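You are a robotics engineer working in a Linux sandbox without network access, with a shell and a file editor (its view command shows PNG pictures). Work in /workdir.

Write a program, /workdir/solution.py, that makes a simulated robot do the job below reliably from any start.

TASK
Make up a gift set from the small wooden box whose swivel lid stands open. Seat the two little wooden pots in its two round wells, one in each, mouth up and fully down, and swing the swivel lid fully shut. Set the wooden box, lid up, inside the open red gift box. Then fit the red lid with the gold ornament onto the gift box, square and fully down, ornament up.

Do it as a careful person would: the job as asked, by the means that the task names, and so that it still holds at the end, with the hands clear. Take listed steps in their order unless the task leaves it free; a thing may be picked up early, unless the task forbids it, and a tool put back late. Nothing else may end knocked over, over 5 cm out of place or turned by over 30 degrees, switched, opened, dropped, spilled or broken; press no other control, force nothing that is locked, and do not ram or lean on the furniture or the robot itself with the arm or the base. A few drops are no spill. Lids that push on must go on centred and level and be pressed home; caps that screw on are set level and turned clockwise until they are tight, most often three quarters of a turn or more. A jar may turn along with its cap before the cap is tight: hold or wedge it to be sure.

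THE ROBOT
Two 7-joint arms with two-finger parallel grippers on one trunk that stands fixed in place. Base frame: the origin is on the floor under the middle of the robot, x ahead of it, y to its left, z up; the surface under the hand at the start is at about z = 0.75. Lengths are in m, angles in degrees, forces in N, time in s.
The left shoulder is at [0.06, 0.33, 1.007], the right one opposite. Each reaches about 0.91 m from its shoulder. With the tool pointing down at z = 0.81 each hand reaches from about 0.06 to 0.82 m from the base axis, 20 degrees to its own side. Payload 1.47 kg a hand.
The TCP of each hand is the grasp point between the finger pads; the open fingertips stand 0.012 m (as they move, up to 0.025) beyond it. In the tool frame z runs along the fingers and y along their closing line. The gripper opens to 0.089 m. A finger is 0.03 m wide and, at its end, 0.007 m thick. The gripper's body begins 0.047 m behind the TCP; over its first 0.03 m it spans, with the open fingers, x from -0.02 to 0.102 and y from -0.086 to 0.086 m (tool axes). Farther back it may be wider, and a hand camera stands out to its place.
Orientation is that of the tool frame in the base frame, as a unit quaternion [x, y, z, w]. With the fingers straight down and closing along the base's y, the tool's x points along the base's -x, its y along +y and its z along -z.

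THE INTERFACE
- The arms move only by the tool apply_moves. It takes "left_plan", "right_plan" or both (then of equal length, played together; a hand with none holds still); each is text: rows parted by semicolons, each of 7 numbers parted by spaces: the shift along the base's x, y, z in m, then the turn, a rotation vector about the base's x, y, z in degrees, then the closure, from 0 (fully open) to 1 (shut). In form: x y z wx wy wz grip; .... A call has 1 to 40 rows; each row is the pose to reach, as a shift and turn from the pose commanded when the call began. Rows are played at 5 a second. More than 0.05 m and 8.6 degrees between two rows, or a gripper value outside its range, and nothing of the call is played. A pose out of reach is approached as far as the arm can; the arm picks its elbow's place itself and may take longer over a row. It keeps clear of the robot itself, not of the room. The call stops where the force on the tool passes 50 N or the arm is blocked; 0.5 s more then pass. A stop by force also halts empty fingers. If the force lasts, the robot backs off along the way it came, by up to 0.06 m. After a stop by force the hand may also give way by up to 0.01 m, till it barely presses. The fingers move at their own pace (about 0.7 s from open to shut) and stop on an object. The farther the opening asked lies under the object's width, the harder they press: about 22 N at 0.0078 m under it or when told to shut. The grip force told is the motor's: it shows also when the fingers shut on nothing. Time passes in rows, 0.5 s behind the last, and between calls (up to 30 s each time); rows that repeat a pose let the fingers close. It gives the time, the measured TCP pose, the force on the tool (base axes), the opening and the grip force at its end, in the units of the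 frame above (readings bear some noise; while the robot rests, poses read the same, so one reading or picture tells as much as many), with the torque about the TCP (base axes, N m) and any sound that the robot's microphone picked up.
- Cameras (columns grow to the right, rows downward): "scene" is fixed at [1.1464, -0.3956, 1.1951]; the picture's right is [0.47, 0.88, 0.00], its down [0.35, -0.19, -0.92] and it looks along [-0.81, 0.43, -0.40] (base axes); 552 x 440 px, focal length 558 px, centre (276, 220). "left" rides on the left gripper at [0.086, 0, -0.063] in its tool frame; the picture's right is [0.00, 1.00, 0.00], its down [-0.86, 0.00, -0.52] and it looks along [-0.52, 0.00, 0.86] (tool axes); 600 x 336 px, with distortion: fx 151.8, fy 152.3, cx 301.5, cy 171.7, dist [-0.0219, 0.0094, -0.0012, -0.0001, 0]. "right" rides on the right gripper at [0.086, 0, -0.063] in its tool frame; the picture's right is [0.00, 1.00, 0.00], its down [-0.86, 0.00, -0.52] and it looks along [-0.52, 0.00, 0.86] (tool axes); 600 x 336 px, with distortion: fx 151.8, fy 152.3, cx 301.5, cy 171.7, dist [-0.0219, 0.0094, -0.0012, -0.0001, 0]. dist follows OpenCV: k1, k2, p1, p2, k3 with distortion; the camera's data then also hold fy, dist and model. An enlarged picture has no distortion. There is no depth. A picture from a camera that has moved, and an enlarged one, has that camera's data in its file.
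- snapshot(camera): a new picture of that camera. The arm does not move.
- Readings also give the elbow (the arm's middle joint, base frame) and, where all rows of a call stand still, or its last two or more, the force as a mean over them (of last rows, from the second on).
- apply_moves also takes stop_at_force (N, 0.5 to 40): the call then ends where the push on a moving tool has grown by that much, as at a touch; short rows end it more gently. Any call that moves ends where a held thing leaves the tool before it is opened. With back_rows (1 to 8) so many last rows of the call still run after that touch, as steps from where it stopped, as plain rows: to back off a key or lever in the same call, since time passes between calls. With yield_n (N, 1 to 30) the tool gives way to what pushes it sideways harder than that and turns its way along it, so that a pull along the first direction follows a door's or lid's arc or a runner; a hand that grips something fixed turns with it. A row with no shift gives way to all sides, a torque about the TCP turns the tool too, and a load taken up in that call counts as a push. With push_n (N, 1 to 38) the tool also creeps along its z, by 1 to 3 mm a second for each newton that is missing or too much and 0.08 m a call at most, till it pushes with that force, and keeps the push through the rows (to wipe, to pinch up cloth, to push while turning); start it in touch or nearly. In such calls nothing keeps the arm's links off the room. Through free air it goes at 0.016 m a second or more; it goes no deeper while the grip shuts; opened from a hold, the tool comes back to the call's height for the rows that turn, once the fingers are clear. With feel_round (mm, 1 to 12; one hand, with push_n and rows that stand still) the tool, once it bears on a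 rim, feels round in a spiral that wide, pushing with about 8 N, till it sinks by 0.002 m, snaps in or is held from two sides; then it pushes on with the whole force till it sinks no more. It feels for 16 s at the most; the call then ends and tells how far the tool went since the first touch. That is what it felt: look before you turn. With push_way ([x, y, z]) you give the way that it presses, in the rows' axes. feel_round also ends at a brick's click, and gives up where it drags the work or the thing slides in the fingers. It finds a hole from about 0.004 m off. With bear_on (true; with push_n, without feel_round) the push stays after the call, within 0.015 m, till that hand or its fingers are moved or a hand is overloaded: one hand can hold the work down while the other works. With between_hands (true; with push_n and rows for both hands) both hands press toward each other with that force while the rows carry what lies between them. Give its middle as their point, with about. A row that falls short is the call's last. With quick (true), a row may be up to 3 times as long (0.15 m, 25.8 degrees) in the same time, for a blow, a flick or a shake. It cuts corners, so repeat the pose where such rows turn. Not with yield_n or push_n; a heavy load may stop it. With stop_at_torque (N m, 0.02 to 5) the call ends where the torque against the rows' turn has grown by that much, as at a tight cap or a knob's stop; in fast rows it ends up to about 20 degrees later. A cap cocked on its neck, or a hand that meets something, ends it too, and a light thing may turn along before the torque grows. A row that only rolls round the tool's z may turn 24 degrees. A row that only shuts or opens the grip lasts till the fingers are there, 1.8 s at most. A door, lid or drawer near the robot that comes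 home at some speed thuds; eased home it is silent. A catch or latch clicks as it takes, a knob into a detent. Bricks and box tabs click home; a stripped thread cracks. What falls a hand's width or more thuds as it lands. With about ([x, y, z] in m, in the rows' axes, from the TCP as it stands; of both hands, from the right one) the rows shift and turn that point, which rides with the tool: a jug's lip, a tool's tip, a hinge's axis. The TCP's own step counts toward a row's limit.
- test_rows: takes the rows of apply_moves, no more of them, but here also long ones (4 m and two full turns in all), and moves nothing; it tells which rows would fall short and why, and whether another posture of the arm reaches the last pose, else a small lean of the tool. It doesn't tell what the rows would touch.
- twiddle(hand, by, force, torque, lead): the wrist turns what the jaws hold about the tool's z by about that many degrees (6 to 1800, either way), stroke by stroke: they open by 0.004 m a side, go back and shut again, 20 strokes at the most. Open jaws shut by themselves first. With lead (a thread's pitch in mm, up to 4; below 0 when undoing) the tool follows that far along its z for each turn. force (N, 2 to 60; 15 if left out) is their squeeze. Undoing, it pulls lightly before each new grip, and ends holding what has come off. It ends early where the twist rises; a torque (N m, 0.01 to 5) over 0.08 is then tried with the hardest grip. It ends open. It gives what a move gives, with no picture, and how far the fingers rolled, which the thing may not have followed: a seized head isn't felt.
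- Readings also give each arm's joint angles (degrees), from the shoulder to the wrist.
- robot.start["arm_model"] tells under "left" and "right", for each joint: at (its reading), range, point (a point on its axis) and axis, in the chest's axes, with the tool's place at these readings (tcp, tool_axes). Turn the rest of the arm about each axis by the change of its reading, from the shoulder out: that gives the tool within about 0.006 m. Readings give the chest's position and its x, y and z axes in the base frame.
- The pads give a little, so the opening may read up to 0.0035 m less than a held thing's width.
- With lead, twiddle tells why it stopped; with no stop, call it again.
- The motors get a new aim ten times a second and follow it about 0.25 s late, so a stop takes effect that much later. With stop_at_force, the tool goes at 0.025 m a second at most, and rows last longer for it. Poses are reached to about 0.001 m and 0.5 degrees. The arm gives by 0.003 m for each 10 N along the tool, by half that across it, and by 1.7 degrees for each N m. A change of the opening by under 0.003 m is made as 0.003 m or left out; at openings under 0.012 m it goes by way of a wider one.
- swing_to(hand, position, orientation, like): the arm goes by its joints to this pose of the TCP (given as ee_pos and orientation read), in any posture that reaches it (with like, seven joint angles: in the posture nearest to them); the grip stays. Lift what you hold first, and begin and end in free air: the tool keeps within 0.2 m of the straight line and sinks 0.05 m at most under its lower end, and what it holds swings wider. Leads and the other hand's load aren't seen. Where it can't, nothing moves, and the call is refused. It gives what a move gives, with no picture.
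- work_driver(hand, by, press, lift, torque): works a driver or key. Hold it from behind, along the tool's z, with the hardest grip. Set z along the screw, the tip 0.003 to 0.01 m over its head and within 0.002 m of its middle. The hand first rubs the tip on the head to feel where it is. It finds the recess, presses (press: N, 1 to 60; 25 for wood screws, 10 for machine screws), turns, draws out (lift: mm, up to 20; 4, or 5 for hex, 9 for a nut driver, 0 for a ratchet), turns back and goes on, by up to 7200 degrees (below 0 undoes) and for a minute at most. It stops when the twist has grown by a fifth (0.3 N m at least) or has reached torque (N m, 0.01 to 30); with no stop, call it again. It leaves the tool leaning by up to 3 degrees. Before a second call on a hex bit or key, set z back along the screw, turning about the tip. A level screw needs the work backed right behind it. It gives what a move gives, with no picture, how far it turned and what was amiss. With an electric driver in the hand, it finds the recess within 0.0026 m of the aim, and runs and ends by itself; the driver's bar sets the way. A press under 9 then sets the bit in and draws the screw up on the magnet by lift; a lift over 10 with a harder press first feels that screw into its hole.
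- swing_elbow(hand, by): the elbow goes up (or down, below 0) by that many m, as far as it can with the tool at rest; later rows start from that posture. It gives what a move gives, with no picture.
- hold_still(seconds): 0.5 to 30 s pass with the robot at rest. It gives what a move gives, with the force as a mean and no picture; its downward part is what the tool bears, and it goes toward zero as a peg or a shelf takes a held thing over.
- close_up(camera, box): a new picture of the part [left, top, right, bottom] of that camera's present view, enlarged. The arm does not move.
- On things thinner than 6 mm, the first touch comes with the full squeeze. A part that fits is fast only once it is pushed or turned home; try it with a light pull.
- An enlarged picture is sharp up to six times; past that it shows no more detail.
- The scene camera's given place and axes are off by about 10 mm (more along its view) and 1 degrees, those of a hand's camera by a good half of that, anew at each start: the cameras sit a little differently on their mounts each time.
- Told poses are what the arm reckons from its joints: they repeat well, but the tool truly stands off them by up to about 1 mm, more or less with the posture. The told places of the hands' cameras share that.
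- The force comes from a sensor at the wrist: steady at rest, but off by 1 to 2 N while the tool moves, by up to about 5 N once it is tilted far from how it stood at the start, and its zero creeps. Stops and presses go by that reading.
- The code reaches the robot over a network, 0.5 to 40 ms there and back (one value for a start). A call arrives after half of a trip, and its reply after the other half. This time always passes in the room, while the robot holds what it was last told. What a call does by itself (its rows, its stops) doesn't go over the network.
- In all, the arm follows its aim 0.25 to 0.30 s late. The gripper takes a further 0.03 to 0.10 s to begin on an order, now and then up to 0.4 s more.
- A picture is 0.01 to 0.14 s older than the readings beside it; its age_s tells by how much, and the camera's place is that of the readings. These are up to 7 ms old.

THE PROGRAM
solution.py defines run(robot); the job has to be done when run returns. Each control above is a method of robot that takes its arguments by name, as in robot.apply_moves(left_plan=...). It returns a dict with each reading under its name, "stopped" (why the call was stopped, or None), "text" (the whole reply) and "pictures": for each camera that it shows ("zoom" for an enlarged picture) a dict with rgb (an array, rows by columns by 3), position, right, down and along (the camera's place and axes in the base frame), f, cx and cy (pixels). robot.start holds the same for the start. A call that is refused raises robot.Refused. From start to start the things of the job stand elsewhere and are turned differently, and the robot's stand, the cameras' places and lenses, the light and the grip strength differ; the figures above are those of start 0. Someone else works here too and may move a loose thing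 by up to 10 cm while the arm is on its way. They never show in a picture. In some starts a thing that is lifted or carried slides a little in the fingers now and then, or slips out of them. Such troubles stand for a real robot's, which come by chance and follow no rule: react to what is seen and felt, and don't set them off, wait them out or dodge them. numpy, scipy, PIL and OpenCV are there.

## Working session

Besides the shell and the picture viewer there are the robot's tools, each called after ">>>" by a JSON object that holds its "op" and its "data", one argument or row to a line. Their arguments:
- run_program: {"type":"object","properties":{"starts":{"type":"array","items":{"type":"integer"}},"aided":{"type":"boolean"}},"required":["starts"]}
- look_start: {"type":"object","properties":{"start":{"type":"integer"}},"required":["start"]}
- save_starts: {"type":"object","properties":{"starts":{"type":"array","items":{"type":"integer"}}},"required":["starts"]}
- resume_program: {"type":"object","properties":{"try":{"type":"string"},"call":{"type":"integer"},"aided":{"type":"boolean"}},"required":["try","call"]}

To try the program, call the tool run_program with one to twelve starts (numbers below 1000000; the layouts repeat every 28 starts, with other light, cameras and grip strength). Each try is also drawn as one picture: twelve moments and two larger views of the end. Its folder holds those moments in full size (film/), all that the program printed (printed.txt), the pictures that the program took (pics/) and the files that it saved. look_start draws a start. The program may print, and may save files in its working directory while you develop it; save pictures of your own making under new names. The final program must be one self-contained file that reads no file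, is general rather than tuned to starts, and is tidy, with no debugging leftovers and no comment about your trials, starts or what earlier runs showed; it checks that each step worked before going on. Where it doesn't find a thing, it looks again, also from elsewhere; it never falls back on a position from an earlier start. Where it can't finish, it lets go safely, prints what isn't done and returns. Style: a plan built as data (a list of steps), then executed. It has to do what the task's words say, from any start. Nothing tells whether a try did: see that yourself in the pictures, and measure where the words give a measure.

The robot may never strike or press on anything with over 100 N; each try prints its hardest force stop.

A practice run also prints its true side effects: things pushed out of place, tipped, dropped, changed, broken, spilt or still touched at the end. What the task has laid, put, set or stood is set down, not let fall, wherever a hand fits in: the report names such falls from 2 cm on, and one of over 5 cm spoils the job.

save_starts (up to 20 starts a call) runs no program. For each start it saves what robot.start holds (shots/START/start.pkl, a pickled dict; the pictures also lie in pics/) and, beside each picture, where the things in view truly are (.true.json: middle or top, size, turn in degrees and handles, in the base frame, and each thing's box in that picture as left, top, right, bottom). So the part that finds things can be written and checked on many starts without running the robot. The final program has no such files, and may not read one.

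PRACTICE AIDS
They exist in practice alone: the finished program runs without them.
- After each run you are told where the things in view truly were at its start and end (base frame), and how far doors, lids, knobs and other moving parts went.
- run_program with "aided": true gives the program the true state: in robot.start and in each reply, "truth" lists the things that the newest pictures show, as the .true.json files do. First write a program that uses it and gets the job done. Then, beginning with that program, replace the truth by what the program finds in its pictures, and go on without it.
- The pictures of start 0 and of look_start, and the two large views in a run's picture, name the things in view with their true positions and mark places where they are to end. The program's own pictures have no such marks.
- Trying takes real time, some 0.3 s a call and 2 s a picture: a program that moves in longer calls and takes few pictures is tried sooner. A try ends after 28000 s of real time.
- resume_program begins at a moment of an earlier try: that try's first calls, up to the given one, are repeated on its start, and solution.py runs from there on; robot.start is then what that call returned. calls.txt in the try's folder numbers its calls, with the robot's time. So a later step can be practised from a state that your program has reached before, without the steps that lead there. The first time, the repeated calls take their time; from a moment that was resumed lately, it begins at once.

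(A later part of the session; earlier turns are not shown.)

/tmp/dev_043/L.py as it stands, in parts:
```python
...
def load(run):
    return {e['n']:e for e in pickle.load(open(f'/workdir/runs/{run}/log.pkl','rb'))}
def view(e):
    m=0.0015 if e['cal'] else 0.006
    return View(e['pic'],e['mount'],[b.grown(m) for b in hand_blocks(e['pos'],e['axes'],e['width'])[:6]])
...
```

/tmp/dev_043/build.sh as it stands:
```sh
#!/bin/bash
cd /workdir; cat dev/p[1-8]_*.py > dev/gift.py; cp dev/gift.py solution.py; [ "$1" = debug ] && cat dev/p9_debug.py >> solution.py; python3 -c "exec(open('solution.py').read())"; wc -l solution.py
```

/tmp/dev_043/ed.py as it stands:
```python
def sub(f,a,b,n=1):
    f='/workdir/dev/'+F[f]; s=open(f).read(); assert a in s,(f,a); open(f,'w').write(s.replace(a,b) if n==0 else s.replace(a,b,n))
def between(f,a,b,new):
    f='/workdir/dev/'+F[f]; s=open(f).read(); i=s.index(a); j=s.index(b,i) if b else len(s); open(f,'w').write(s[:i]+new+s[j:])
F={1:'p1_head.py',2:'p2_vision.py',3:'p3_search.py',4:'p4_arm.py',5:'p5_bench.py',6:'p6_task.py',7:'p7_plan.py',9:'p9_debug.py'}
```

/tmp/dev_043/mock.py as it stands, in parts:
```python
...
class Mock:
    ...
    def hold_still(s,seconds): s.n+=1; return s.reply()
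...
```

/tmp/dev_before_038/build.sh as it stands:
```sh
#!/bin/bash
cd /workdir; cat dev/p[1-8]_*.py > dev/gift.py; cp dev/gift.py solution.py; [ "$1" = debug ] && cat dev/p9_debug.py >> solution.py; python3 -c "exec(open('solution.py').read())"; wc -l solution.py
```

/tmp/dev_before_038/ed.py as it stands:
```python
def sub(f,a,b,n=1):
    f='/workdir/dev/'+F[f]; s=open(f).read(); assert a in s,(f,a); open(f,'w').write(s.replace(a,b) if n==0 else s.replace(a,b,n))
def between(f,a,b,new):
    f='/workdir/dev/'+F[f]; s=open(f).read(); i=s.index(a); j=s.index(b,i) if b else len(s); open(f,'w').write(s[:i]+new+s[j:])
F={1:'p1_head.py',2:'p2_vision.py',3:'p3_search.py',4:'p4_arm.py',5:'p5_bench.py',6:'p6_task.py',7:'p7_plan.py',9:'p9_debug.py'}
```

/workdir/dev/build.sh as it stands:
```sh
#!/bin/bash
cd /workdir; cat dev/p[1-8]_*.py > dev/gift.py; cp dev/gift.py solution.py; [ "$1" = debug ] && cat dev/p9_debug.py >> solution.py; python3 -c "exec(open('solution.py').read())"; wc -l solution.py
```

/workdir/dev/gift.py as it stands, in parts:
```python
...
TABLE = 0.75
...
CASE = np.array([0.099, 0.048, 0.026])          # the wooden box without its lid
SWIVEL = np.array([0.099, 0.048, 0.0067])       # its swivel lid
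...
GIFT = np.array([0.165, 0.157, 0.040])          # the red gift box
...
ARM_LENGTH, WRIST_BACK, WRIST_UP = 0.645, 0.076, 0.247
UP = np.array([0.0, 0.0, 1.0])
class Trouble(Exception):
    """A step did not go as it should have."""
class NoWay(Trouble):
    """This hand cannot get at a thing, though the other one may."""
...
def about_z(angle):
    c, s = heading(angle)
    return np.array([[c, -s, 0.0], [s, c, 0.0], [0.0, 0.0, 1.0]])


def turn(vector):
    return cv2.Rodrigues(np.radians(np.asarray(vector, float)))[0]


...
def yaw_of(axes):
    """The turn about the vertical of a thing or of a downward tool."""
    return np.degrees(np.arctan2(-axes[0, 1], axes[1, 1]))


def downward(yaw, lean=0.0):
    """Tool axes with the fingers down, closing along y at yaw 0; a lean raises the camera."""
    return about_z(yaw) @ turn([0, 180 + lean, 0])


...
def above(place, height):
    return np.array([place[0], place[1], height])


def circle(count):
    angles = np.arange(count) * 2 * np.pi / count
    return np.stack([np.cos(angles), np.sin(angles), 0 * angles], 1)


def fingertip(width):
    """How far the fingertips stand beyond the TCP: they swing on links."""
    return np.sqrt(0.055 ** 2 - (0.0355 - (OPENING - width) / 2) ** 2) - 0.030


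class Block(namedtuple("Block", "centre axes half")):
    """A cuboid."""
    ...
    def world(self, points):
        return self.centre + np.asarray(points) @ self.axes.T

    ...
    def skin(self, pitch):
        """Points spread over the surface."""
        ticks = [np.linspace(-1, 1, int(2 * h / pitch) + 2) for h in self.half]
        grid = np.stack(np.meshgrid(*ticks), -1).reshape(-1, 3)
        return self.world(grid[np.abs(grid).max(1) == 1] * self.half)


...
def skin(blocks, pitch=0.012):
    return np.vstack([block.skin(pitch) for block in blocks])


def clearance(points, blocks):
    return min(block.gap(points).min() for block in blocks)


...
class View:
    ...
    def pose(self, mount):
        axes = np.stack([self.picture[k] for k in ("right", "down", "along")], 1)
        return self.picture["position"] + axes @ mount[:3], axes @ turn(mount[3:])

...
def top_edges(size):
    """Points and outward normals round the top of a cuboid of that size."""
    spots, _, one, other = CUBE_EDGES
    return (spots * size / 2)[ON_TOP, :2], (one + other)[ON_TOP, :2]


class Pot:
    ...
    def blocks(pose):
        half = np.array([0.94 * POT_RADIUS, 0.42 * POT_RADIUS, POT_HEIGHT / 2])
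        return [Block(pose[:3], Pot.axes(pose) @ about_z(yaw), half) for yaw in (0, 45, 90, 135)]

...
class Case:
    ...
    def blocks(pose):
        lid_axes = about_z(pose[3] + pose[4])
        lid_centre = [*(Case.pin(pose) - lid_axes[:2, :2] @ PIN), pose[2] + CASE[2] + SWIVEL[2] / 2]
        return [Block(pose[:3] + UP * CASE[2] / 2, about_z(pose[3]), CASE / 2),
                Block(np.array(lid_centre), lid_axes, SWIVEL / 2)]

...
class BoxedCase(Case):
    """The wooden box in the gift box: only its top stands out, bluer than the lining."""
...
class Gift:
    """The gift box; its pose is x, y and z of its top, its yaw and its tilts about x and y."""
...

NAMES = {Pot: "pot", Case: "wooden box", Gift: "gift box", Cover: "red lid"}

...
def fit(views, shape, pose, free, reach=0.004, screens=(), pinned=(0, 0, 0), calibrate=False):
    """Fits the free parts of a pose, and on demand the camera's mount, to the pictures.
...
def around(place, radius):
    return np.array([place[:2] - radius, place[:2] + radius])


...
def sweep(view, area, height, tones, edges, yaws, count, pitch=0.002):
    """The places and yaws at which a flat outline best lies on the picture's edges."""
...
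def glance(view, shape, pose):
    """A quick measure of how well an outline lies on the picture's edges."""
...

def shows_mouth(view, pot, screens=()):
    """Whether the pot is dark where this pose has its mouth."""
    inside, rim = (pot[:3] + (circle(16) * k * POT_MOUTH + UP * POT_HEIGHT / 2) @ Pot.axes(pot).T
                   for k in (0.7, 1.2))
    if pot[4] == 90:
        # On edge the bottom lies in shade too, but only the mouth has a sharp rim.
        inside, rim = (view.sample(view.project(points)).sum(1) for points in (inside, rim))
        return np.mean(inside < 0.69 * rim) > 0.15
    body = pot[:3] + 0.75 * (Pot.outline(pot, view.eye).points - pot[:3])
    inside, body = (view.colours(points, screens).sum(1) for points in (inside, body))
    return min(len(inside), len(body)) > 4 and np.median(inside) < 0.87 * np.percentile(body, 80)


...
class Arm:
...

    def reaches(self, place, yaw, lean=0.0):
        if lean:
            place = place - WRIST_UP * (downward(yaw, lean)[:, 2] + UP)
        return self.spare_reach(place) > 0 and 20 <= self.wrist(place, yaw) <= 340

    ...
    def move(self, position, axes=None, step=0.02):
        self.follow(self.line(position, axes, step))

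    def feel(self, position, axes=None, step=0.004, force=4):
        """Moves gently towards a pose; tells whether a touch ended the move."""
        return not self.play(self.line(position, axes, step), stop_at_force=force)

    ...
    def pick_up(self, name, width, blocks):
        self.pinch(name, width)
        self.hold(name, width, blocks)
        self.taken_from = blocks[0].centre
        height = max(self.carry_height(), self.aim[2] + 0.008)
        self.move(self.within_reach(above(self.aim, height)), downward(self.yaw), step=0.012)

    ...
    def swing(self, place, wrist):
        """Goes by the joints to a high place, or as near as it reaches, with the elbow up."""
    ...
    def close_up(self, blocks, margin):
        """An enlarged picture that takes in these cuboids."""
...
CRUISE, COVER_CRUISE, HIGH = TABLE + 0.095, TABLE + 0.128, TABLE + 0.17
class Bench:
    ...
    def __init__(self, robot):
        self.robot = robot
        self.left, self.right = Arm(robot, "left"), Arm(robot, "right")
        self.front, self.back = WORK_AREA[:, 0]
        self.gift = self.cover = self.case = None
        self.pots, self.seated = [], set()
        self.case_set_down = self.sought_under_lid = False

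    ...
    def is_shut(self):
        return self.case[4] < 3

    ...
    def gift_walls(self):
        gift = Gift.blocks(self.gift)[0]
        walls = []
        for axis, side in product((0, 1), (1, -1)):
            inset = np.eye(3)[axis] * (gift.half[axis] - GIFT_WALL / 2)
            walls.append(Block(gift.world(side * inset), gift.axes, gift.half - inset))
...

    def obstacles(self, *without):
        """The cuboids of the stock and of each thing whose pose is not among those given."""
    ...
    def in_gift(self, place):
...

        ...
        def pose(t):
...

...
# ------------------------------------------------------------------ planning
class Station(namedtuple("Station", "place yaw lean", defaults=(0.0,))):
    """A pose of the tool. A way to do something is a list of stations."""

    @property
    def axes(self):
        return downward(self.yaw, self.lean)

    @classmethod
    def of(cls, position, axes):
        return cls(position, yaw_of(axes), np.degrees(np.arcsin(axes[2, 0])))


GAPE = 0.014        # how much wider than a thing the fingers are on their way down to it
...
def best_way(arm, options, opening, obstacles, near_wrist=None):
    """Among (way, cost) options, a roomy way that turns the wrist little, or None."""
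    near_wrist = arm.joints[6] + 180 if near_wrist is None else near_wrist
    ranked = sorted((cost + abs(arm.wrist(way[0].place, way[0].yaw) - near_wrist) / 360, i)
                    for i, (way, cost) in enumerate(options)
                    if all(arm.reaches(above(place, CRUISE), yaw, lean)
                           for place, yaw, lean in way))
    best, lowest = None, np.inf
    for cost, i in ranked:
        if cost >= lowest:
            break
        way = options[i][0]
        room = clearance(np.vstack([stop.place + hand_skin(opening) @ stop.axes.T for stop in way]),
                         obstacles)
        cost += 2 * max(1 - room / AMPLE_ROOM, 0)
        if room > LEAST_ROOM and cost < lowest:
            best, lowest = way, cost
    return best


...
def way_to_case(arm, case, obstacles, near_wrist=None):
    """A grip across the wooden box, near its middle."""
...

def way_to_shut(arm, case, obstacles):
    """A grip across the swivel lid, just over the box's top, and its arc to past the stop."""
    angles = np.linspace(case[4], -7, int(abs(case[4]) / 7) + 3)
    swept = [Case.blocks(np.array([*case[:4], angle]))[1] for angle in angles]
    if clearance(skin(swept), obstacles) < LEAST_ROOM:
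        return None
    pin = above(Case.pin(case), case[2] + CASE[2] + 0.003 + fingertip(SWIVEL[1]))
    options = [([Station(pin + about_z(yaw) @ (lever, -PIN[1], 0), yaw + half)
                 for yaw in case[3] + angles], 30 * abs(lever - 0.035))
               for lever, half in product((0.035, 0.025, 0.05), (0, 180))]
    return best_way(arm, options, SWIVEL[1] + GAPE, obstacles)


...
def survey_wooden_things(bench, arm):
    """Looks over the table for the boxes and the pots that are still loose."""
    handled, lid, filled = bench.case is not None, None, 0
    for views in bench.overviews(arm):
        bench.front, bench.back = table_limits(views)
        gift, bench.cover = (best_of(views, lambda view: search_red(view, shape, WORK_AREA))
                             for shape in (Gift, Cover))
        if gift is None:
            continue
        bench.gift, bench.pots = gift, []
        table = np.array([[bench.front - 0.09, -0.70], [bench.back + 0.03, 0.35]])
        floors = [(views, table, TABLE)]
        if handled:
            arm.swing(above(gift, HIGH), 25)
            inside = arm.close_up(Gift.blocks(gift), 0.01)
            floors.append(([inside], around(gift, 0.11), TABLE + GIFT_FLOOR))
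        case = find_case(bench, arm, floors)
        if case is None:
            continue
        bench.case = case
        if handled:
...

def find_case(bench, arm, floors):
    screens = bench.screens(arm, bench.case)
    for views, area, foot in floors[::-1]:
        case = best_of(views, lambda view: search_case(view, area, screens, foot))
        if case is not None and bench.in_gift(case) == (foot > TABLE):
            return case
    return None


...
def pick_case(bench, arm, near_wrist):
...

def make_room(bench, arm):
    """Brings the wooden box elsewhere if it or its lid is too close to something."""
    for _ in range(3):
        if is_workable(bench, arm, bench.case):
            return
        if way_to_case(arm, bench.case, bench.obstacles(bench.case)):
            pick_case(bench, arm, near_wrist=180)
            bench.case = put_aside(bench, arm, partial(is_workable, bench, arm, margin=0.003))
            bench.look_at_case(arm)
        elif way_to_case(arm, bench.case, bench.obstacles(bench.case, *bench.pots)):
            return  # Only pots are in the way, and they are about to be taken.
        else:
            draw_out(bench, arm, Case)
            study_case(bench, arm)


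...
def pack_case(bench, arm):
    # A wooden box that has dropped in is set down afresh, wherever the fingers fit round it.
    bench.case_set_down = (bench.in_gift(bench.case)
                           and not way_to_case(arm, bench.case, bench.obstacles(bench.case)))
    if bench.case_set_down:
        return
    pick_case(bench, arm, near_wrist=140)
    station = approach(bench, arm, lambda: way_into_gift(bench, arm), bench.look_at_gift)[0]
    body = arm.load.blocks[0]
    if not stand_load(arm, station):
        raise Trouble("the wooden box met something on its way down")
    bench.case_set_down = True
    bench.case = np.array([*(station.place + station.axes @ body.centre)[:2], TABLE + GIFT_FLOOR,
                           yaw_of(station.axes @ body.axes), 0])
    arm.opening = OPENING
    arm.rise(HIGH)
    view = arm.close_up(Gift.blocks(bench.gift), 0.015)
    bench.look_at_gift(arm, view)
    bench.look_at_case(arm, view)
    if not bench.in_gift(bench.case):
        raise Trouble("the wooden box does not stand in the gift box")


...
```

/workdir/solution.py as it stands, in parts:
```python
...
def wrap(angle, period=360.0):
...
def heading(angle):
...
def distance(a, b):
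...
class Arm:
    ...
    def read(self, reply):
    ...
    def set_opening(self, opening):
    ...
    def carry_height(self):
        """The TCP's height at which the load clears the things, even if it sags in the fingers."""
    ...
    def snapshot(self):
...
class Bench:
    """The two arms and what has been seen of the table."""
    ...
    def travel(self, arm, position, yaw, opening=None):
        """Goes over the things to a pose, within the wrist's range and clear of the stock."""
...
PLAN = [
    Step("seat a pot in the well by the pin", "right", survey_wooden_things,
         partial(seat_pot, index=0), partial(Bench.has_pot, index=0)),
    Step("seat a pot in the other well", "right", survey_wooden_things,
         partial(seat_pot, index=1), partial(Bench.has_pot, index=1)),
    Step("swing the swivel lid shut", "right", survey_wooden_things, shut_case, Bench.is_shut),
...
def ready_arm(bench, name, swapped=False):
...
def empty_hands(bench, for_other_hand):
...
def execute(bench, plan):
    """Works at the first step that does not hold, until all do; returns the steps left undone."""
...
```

View /workdir/dev/m.png

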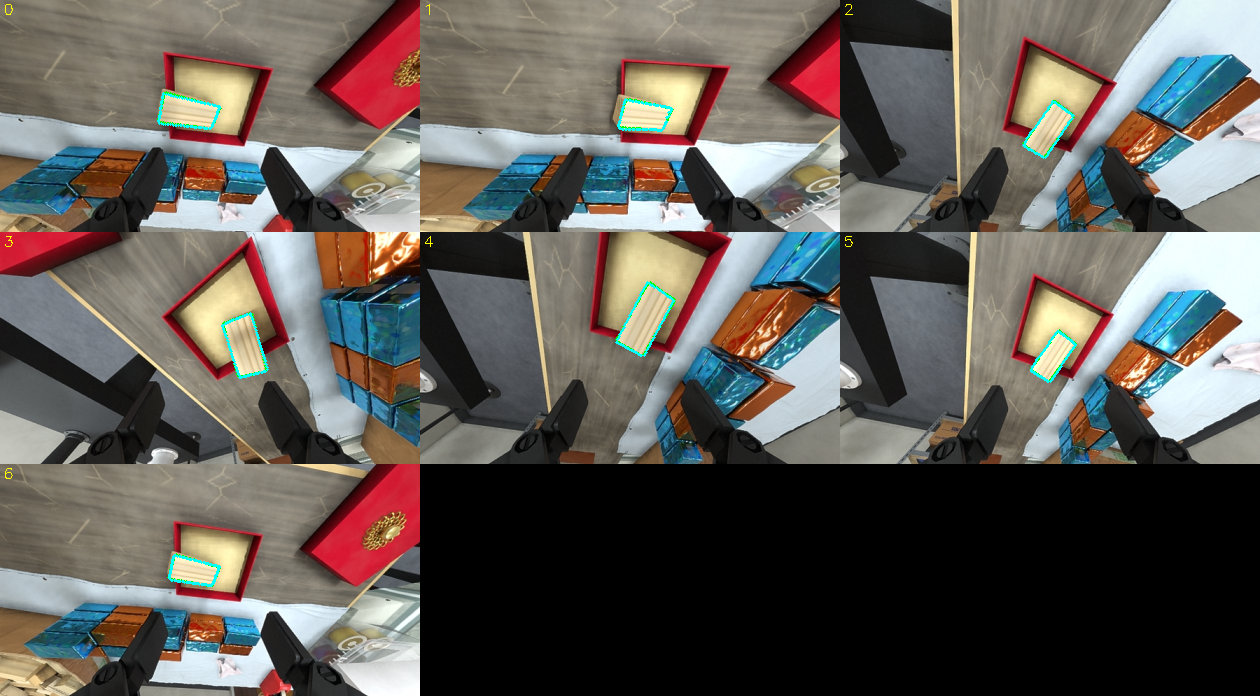

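```bash
cd /workdir; python3 - <<'E'
import sys; sys.path.insert(0,'dev')
from ed import *
sub(1,'''def downward(yaw, lean=0.0):
    """Tool axes with the fingers down, closing along y at yaw 0; a lean raises the camera."""
    return about_z(yaw) @ turn([0, 180 + lean, 0])
''','''def downward(yaw, lean=0.0, roll=0.0):
    """Tool axes with the fingers down, closing along y at yaw 0.

    A lean raises the camera, a roll raises one finger.
    """
    return about_z(yaw) @ turn([roll, 0, 0]) @ turn([0, 180 + lean, 0])
''')
sub(2,'''NAMES = {Pot''','''class LeaningCase(Cover):
    """The shut wooden box where it has slipped onto the gift box's rim, by its lid's edges."""
    size, tones = CASE + UP * SWIVEL[2], BoxedCase.tones


NAMES = {Pot''')
sub(3,'''def shows_mouth(''','''def search_leaning_case(views, area):
    """The shut wooden box at any height and slant that all the views bear out, or None."""
    slants = [np.zeros(3), *25 * circle(4)]
    guesses = [np.array([*place, yaw, *slant[:2]]) for view in views for place, yaw in sweep(
        view, area, TABLE + 0.056, LeaningCase.tones, top_edges(SWIVEL), range(0, 180, 5), 3)
               for slant in slants]
    guesses.sort(key=lambda guess: -sum(glance(view, LeaningCase, guess) for view in views))
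    fits = [fit(views, LeaningCase, guess, range(6), 0.012) for guess in guesses[:12]]
    return max((found for found in fits if found.share > 0.75), key=merit, default=None)


def shows_mouth(''')
sub(4,'''    def reaches(self, place, yaw, lean=0.0):
        if lean:
            place = place - WRIST_UP * (downward(yaw, lean)[:, 2] + UP)
''','''    def reaches(self, place, yaw, lean=0.0, roll=0.0):
        if lean or roll:
            place = place - WRIST_UP * (downward(yaw, lean, roll)[:, 2] + UP)
''')
sub(5,'''class Station(namedtuple("Station", "place yaw lean", defaults=(0.0,))):''','''class Station(namedtuple("Station", "place yaw lean roll", defaults=(0.0, 0.0))):''')
sub(5,'''        return downward(self.yaw, self.lean)
''','''        return downward(self.yaw, self.lean, self.roll)
''')
sub(5,'''                    if all(arm.reaches(above(place, CRUISE), yaw, lean)
                           for place, yaw, lean in way))''','''                    if all(arm.reaches(above(place, CRUISE), *posture) for place, *posture in way))''')
sub(5,'''        self.gift = self.cover = self.case = None
''','''        self.gift = self.cover = self.case = self.leaning_case = None
''')
sub(5,'''def way_to_shut(''','''def way_to_leaning_case(arm, body, opening, obstacles):
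    """A grip across the wooden box with the hand slanted as it is, from a hover over its lid."""
    options = []
    for along, height, half in product((0, -0.01, 0.01, -0.02, 0.02), (0.009, 0.014), (0, 180)):
        axes = body.axes @ downward(half)
        lean, roll = np.degrees([np.arctan2(axes[2, 0], -axes[2, 2]), np.arcsin(axes[2, 1])])
        grip = height - CASE[2] / 2 + fingertip(CASE[1])
        options.append(([Station(body.world((along, 0, grip + gap)), yaw_of(axes), lean, roll)
                         for gap in (0.045, 0)], 30 * (abs(along) + height)))
    return best_way(arm, options, opening, obstacles, 180)


def way_to_shut(''')
sub(6,'''        bench.gift, bench.pots = gift, []
''','''        bench.gift, bench.pots = gift, []
        if handled and bench.is_shut() and find_leaning_case(bench, arm):
            return
''')
sub(6,'''def find_case(''','''def find_leaning_case(bench, arm):
    """Notes the wooden box if it lies on the gift box's rim, and tells whether it does."""
    views = []
    for shift, wrist in (((0, -0.06), 25), ((0, -0.08), 100), ((-0.04, 0), 160)):
        arm.swing(above(bench.gift[:2] + shift, HIGH), wrist)
        views.append(arm.close_up(Gift.blocks(bench.gift), 0.08))
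    found = search_leaning_case(views, around(bench.gift, 0.20))
    on_rim = found and clearance(skin(bench.gift_walls(), 0.004), LeaningCase.blocks(found.pose)) < 0.003
    leans = on_rim and found.pose[2] > TABLE + GIFT[2] + 0.003
    bench.leaning_case = found.pose if leans else None
    return leans


def find_case(''')
sub(6,'''def make_room(''','''def pick_leaning_case(bench, arm):
    whole = LeaningCase.blocks(bench.leaning_case)[0]
    body = Block(whole.world(-UP * SWIVEL[2] / 2), whole.axes, CASE / 2)
    # The wider opening leaves room for a lid that has come ajar.
    for opening in (CASE[1] + 2 * GAPE, CASE[1] + GAPE):
        way = way_to_leaning_case(arm, body, opening, bench.obstacles(bench.case))
        if way:
            break
    else:
        raise NoWay(f"the {arm.name} hand cannot get at the wooden box on the rim")
    hover, grip = way
    arm.swing(above(hover.place, HIGH), arm.wrist(hover.place, hover.yaw))
    arm.opening = opening
    arm.move(hover.place, hover.axes)
    if arm.feel(grip.place, grip.axes) and np.linalg.norm(arm.position - grip.place) > 0.004:
        raise Trouble("the fingers met something on their way down")
    bench.leaning_case = None
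    arm.pick_up(NAMES[Case], CASE[1], [body, whole])


def make_room(''')
sub(6,'''    # A wooden box that has dropped in is set down afresh, wherever the fingers fit round it.
    bench.case_set_down = (bench.in_gift(bench.case)
                           and not way_to_case(arm, bench.case, bench.obstacles(bench.case)))
    if bench.case_set_down:
        return
    pick_case(bench, arm, near_wrist=140)
''','''    # A wooden box that has dropped in is set down afresh, wherever the fingers fit round it.
    bench.case_set_down = False
    if bench.leaning_case is not None:
        pick_leaning_case(bench, arm)
    elif not bench.in_gift(bench.case) or way_to_case(arm, bench.case, bench.obstacles(bench.case)):
        pick_case(bench, arm, near_wrist=140)
    else:
        bench.case_set_down = True
        return
''')
E
bash dev/build.sh; python3 - <<'E'
import sys,time; sys.path.insert(0,'dev')
from L import *
L=load('044_start94')
for ids in ((1,4,3),(0,2,3),(5,6),(1,4)):
    t=time.time(); f=search_leaning_case([view(L[i]) for i in ids],around(L[0]['gift'],.2)); print(f and (f.pose,f.share,f.count),time.time()-t)
E
```

```text
1965 solution.py
(array([  0.6258,  -0.005 ,   0.8067,  76.947 , -24.6547,  -0.32  ]), np.float64(0.9583333333333334), np.float64(345.0)) 1.0167677402496338
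(array([  0.6261,  -0.0048,   0.8067,  76.8112, -25.0431,  -0.4938]), np.float64(0.9777777777777777), np.float64(352.0)) 0.93467116355896
(array([  0.6261,  -0.0051,   0.8065,  76.5975, -25.539 ,  -0.6615]), np.float64(0.9666666666666667), np.float64(232.0)) 0.6561408042907715
(array([  0.6255,  -0.0051,   0.8076,  76.711 , -24.9051,   0.4689]), np.float64(0.9458333333333333), np.float64(227.0)) 0.6689584255218506
```

```bash
cd /workdir; cat > dev/x_drop.py <<'E'

DROPS=7; END_FIRST=0.6
def _state(robot,arm,bench):
    arm.swing(above(bench.gift[:2]+(0,-.05),HIGH+.04),25)
    tr=robot.snapshot(camera=arm.name)['truth']
    g=lambda n:min((t for t in tr if t['name']==n and 'centre' in t),key=lambda t:distance(t['centre'],bench.gift),default={})
    b,l=g('filled wooden box'),g('swivel lid')
    return f"box {b.get('centre')} yaw {b.get('yaw')} tilt {b.get('tilt')} axis {l.get('axis')} lid {l.get('now')}"
def _run(robot):
    bench=Bench(robot); rng=robot.rng
    if execute(bench,PLAN[:3]): return
    f=open('drops.txt','w')
    for k in range(DROPS):
        try:
            arm=ready_arm(bench,'right'); pick_case(bench,arm,140)
            out=270+wrap(bench.gift[3]-270,90)
            off=rng.uniform(-.05,.05); along=rng.uniform(-.06,.045)
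            tw=rng.uniform(-15,15) if k<END_FIRST*DROPS else rng.uniform(-90,90)
            place=bench.gift[:2]+(0.081+off)*heading(out)+along*heading(out+90)
            yaw=min((out+tw+h for h in (0,180)),key=lambda y:abs(arm.wrist(place,y)-130))
            bench.travel(arm,above(place,arm.carry_height()),yaw)
            arm.load=None; arm.set_opening(arm.width+.006); robot.hold_still(seconds=.5)
            print(robot.n,'drop off %.0f along %.0f twist %.0f'%(off*1e3,along*1e3,tw),'->',_state(robot,arm,bench),file=f)
        except Trouble as t:
            print(robot.n,'setup',t,file=f); empty_hands(bench,False)
        bench.case_set_down=False
        undone=execute(bench,PLAN[:4])
        print(robot.n,'     ','FAILED' if undone else 'ok',_state(robot,ready_arm(bench,'right'),bench),file=f); f.flush()
        if undone: break
E
bash dev/build.sh debug; cat dev/x_drop.py >> solution.py; python3 -c "exec(open('solution.py').read())"
```

```text
2043 solution.py
```

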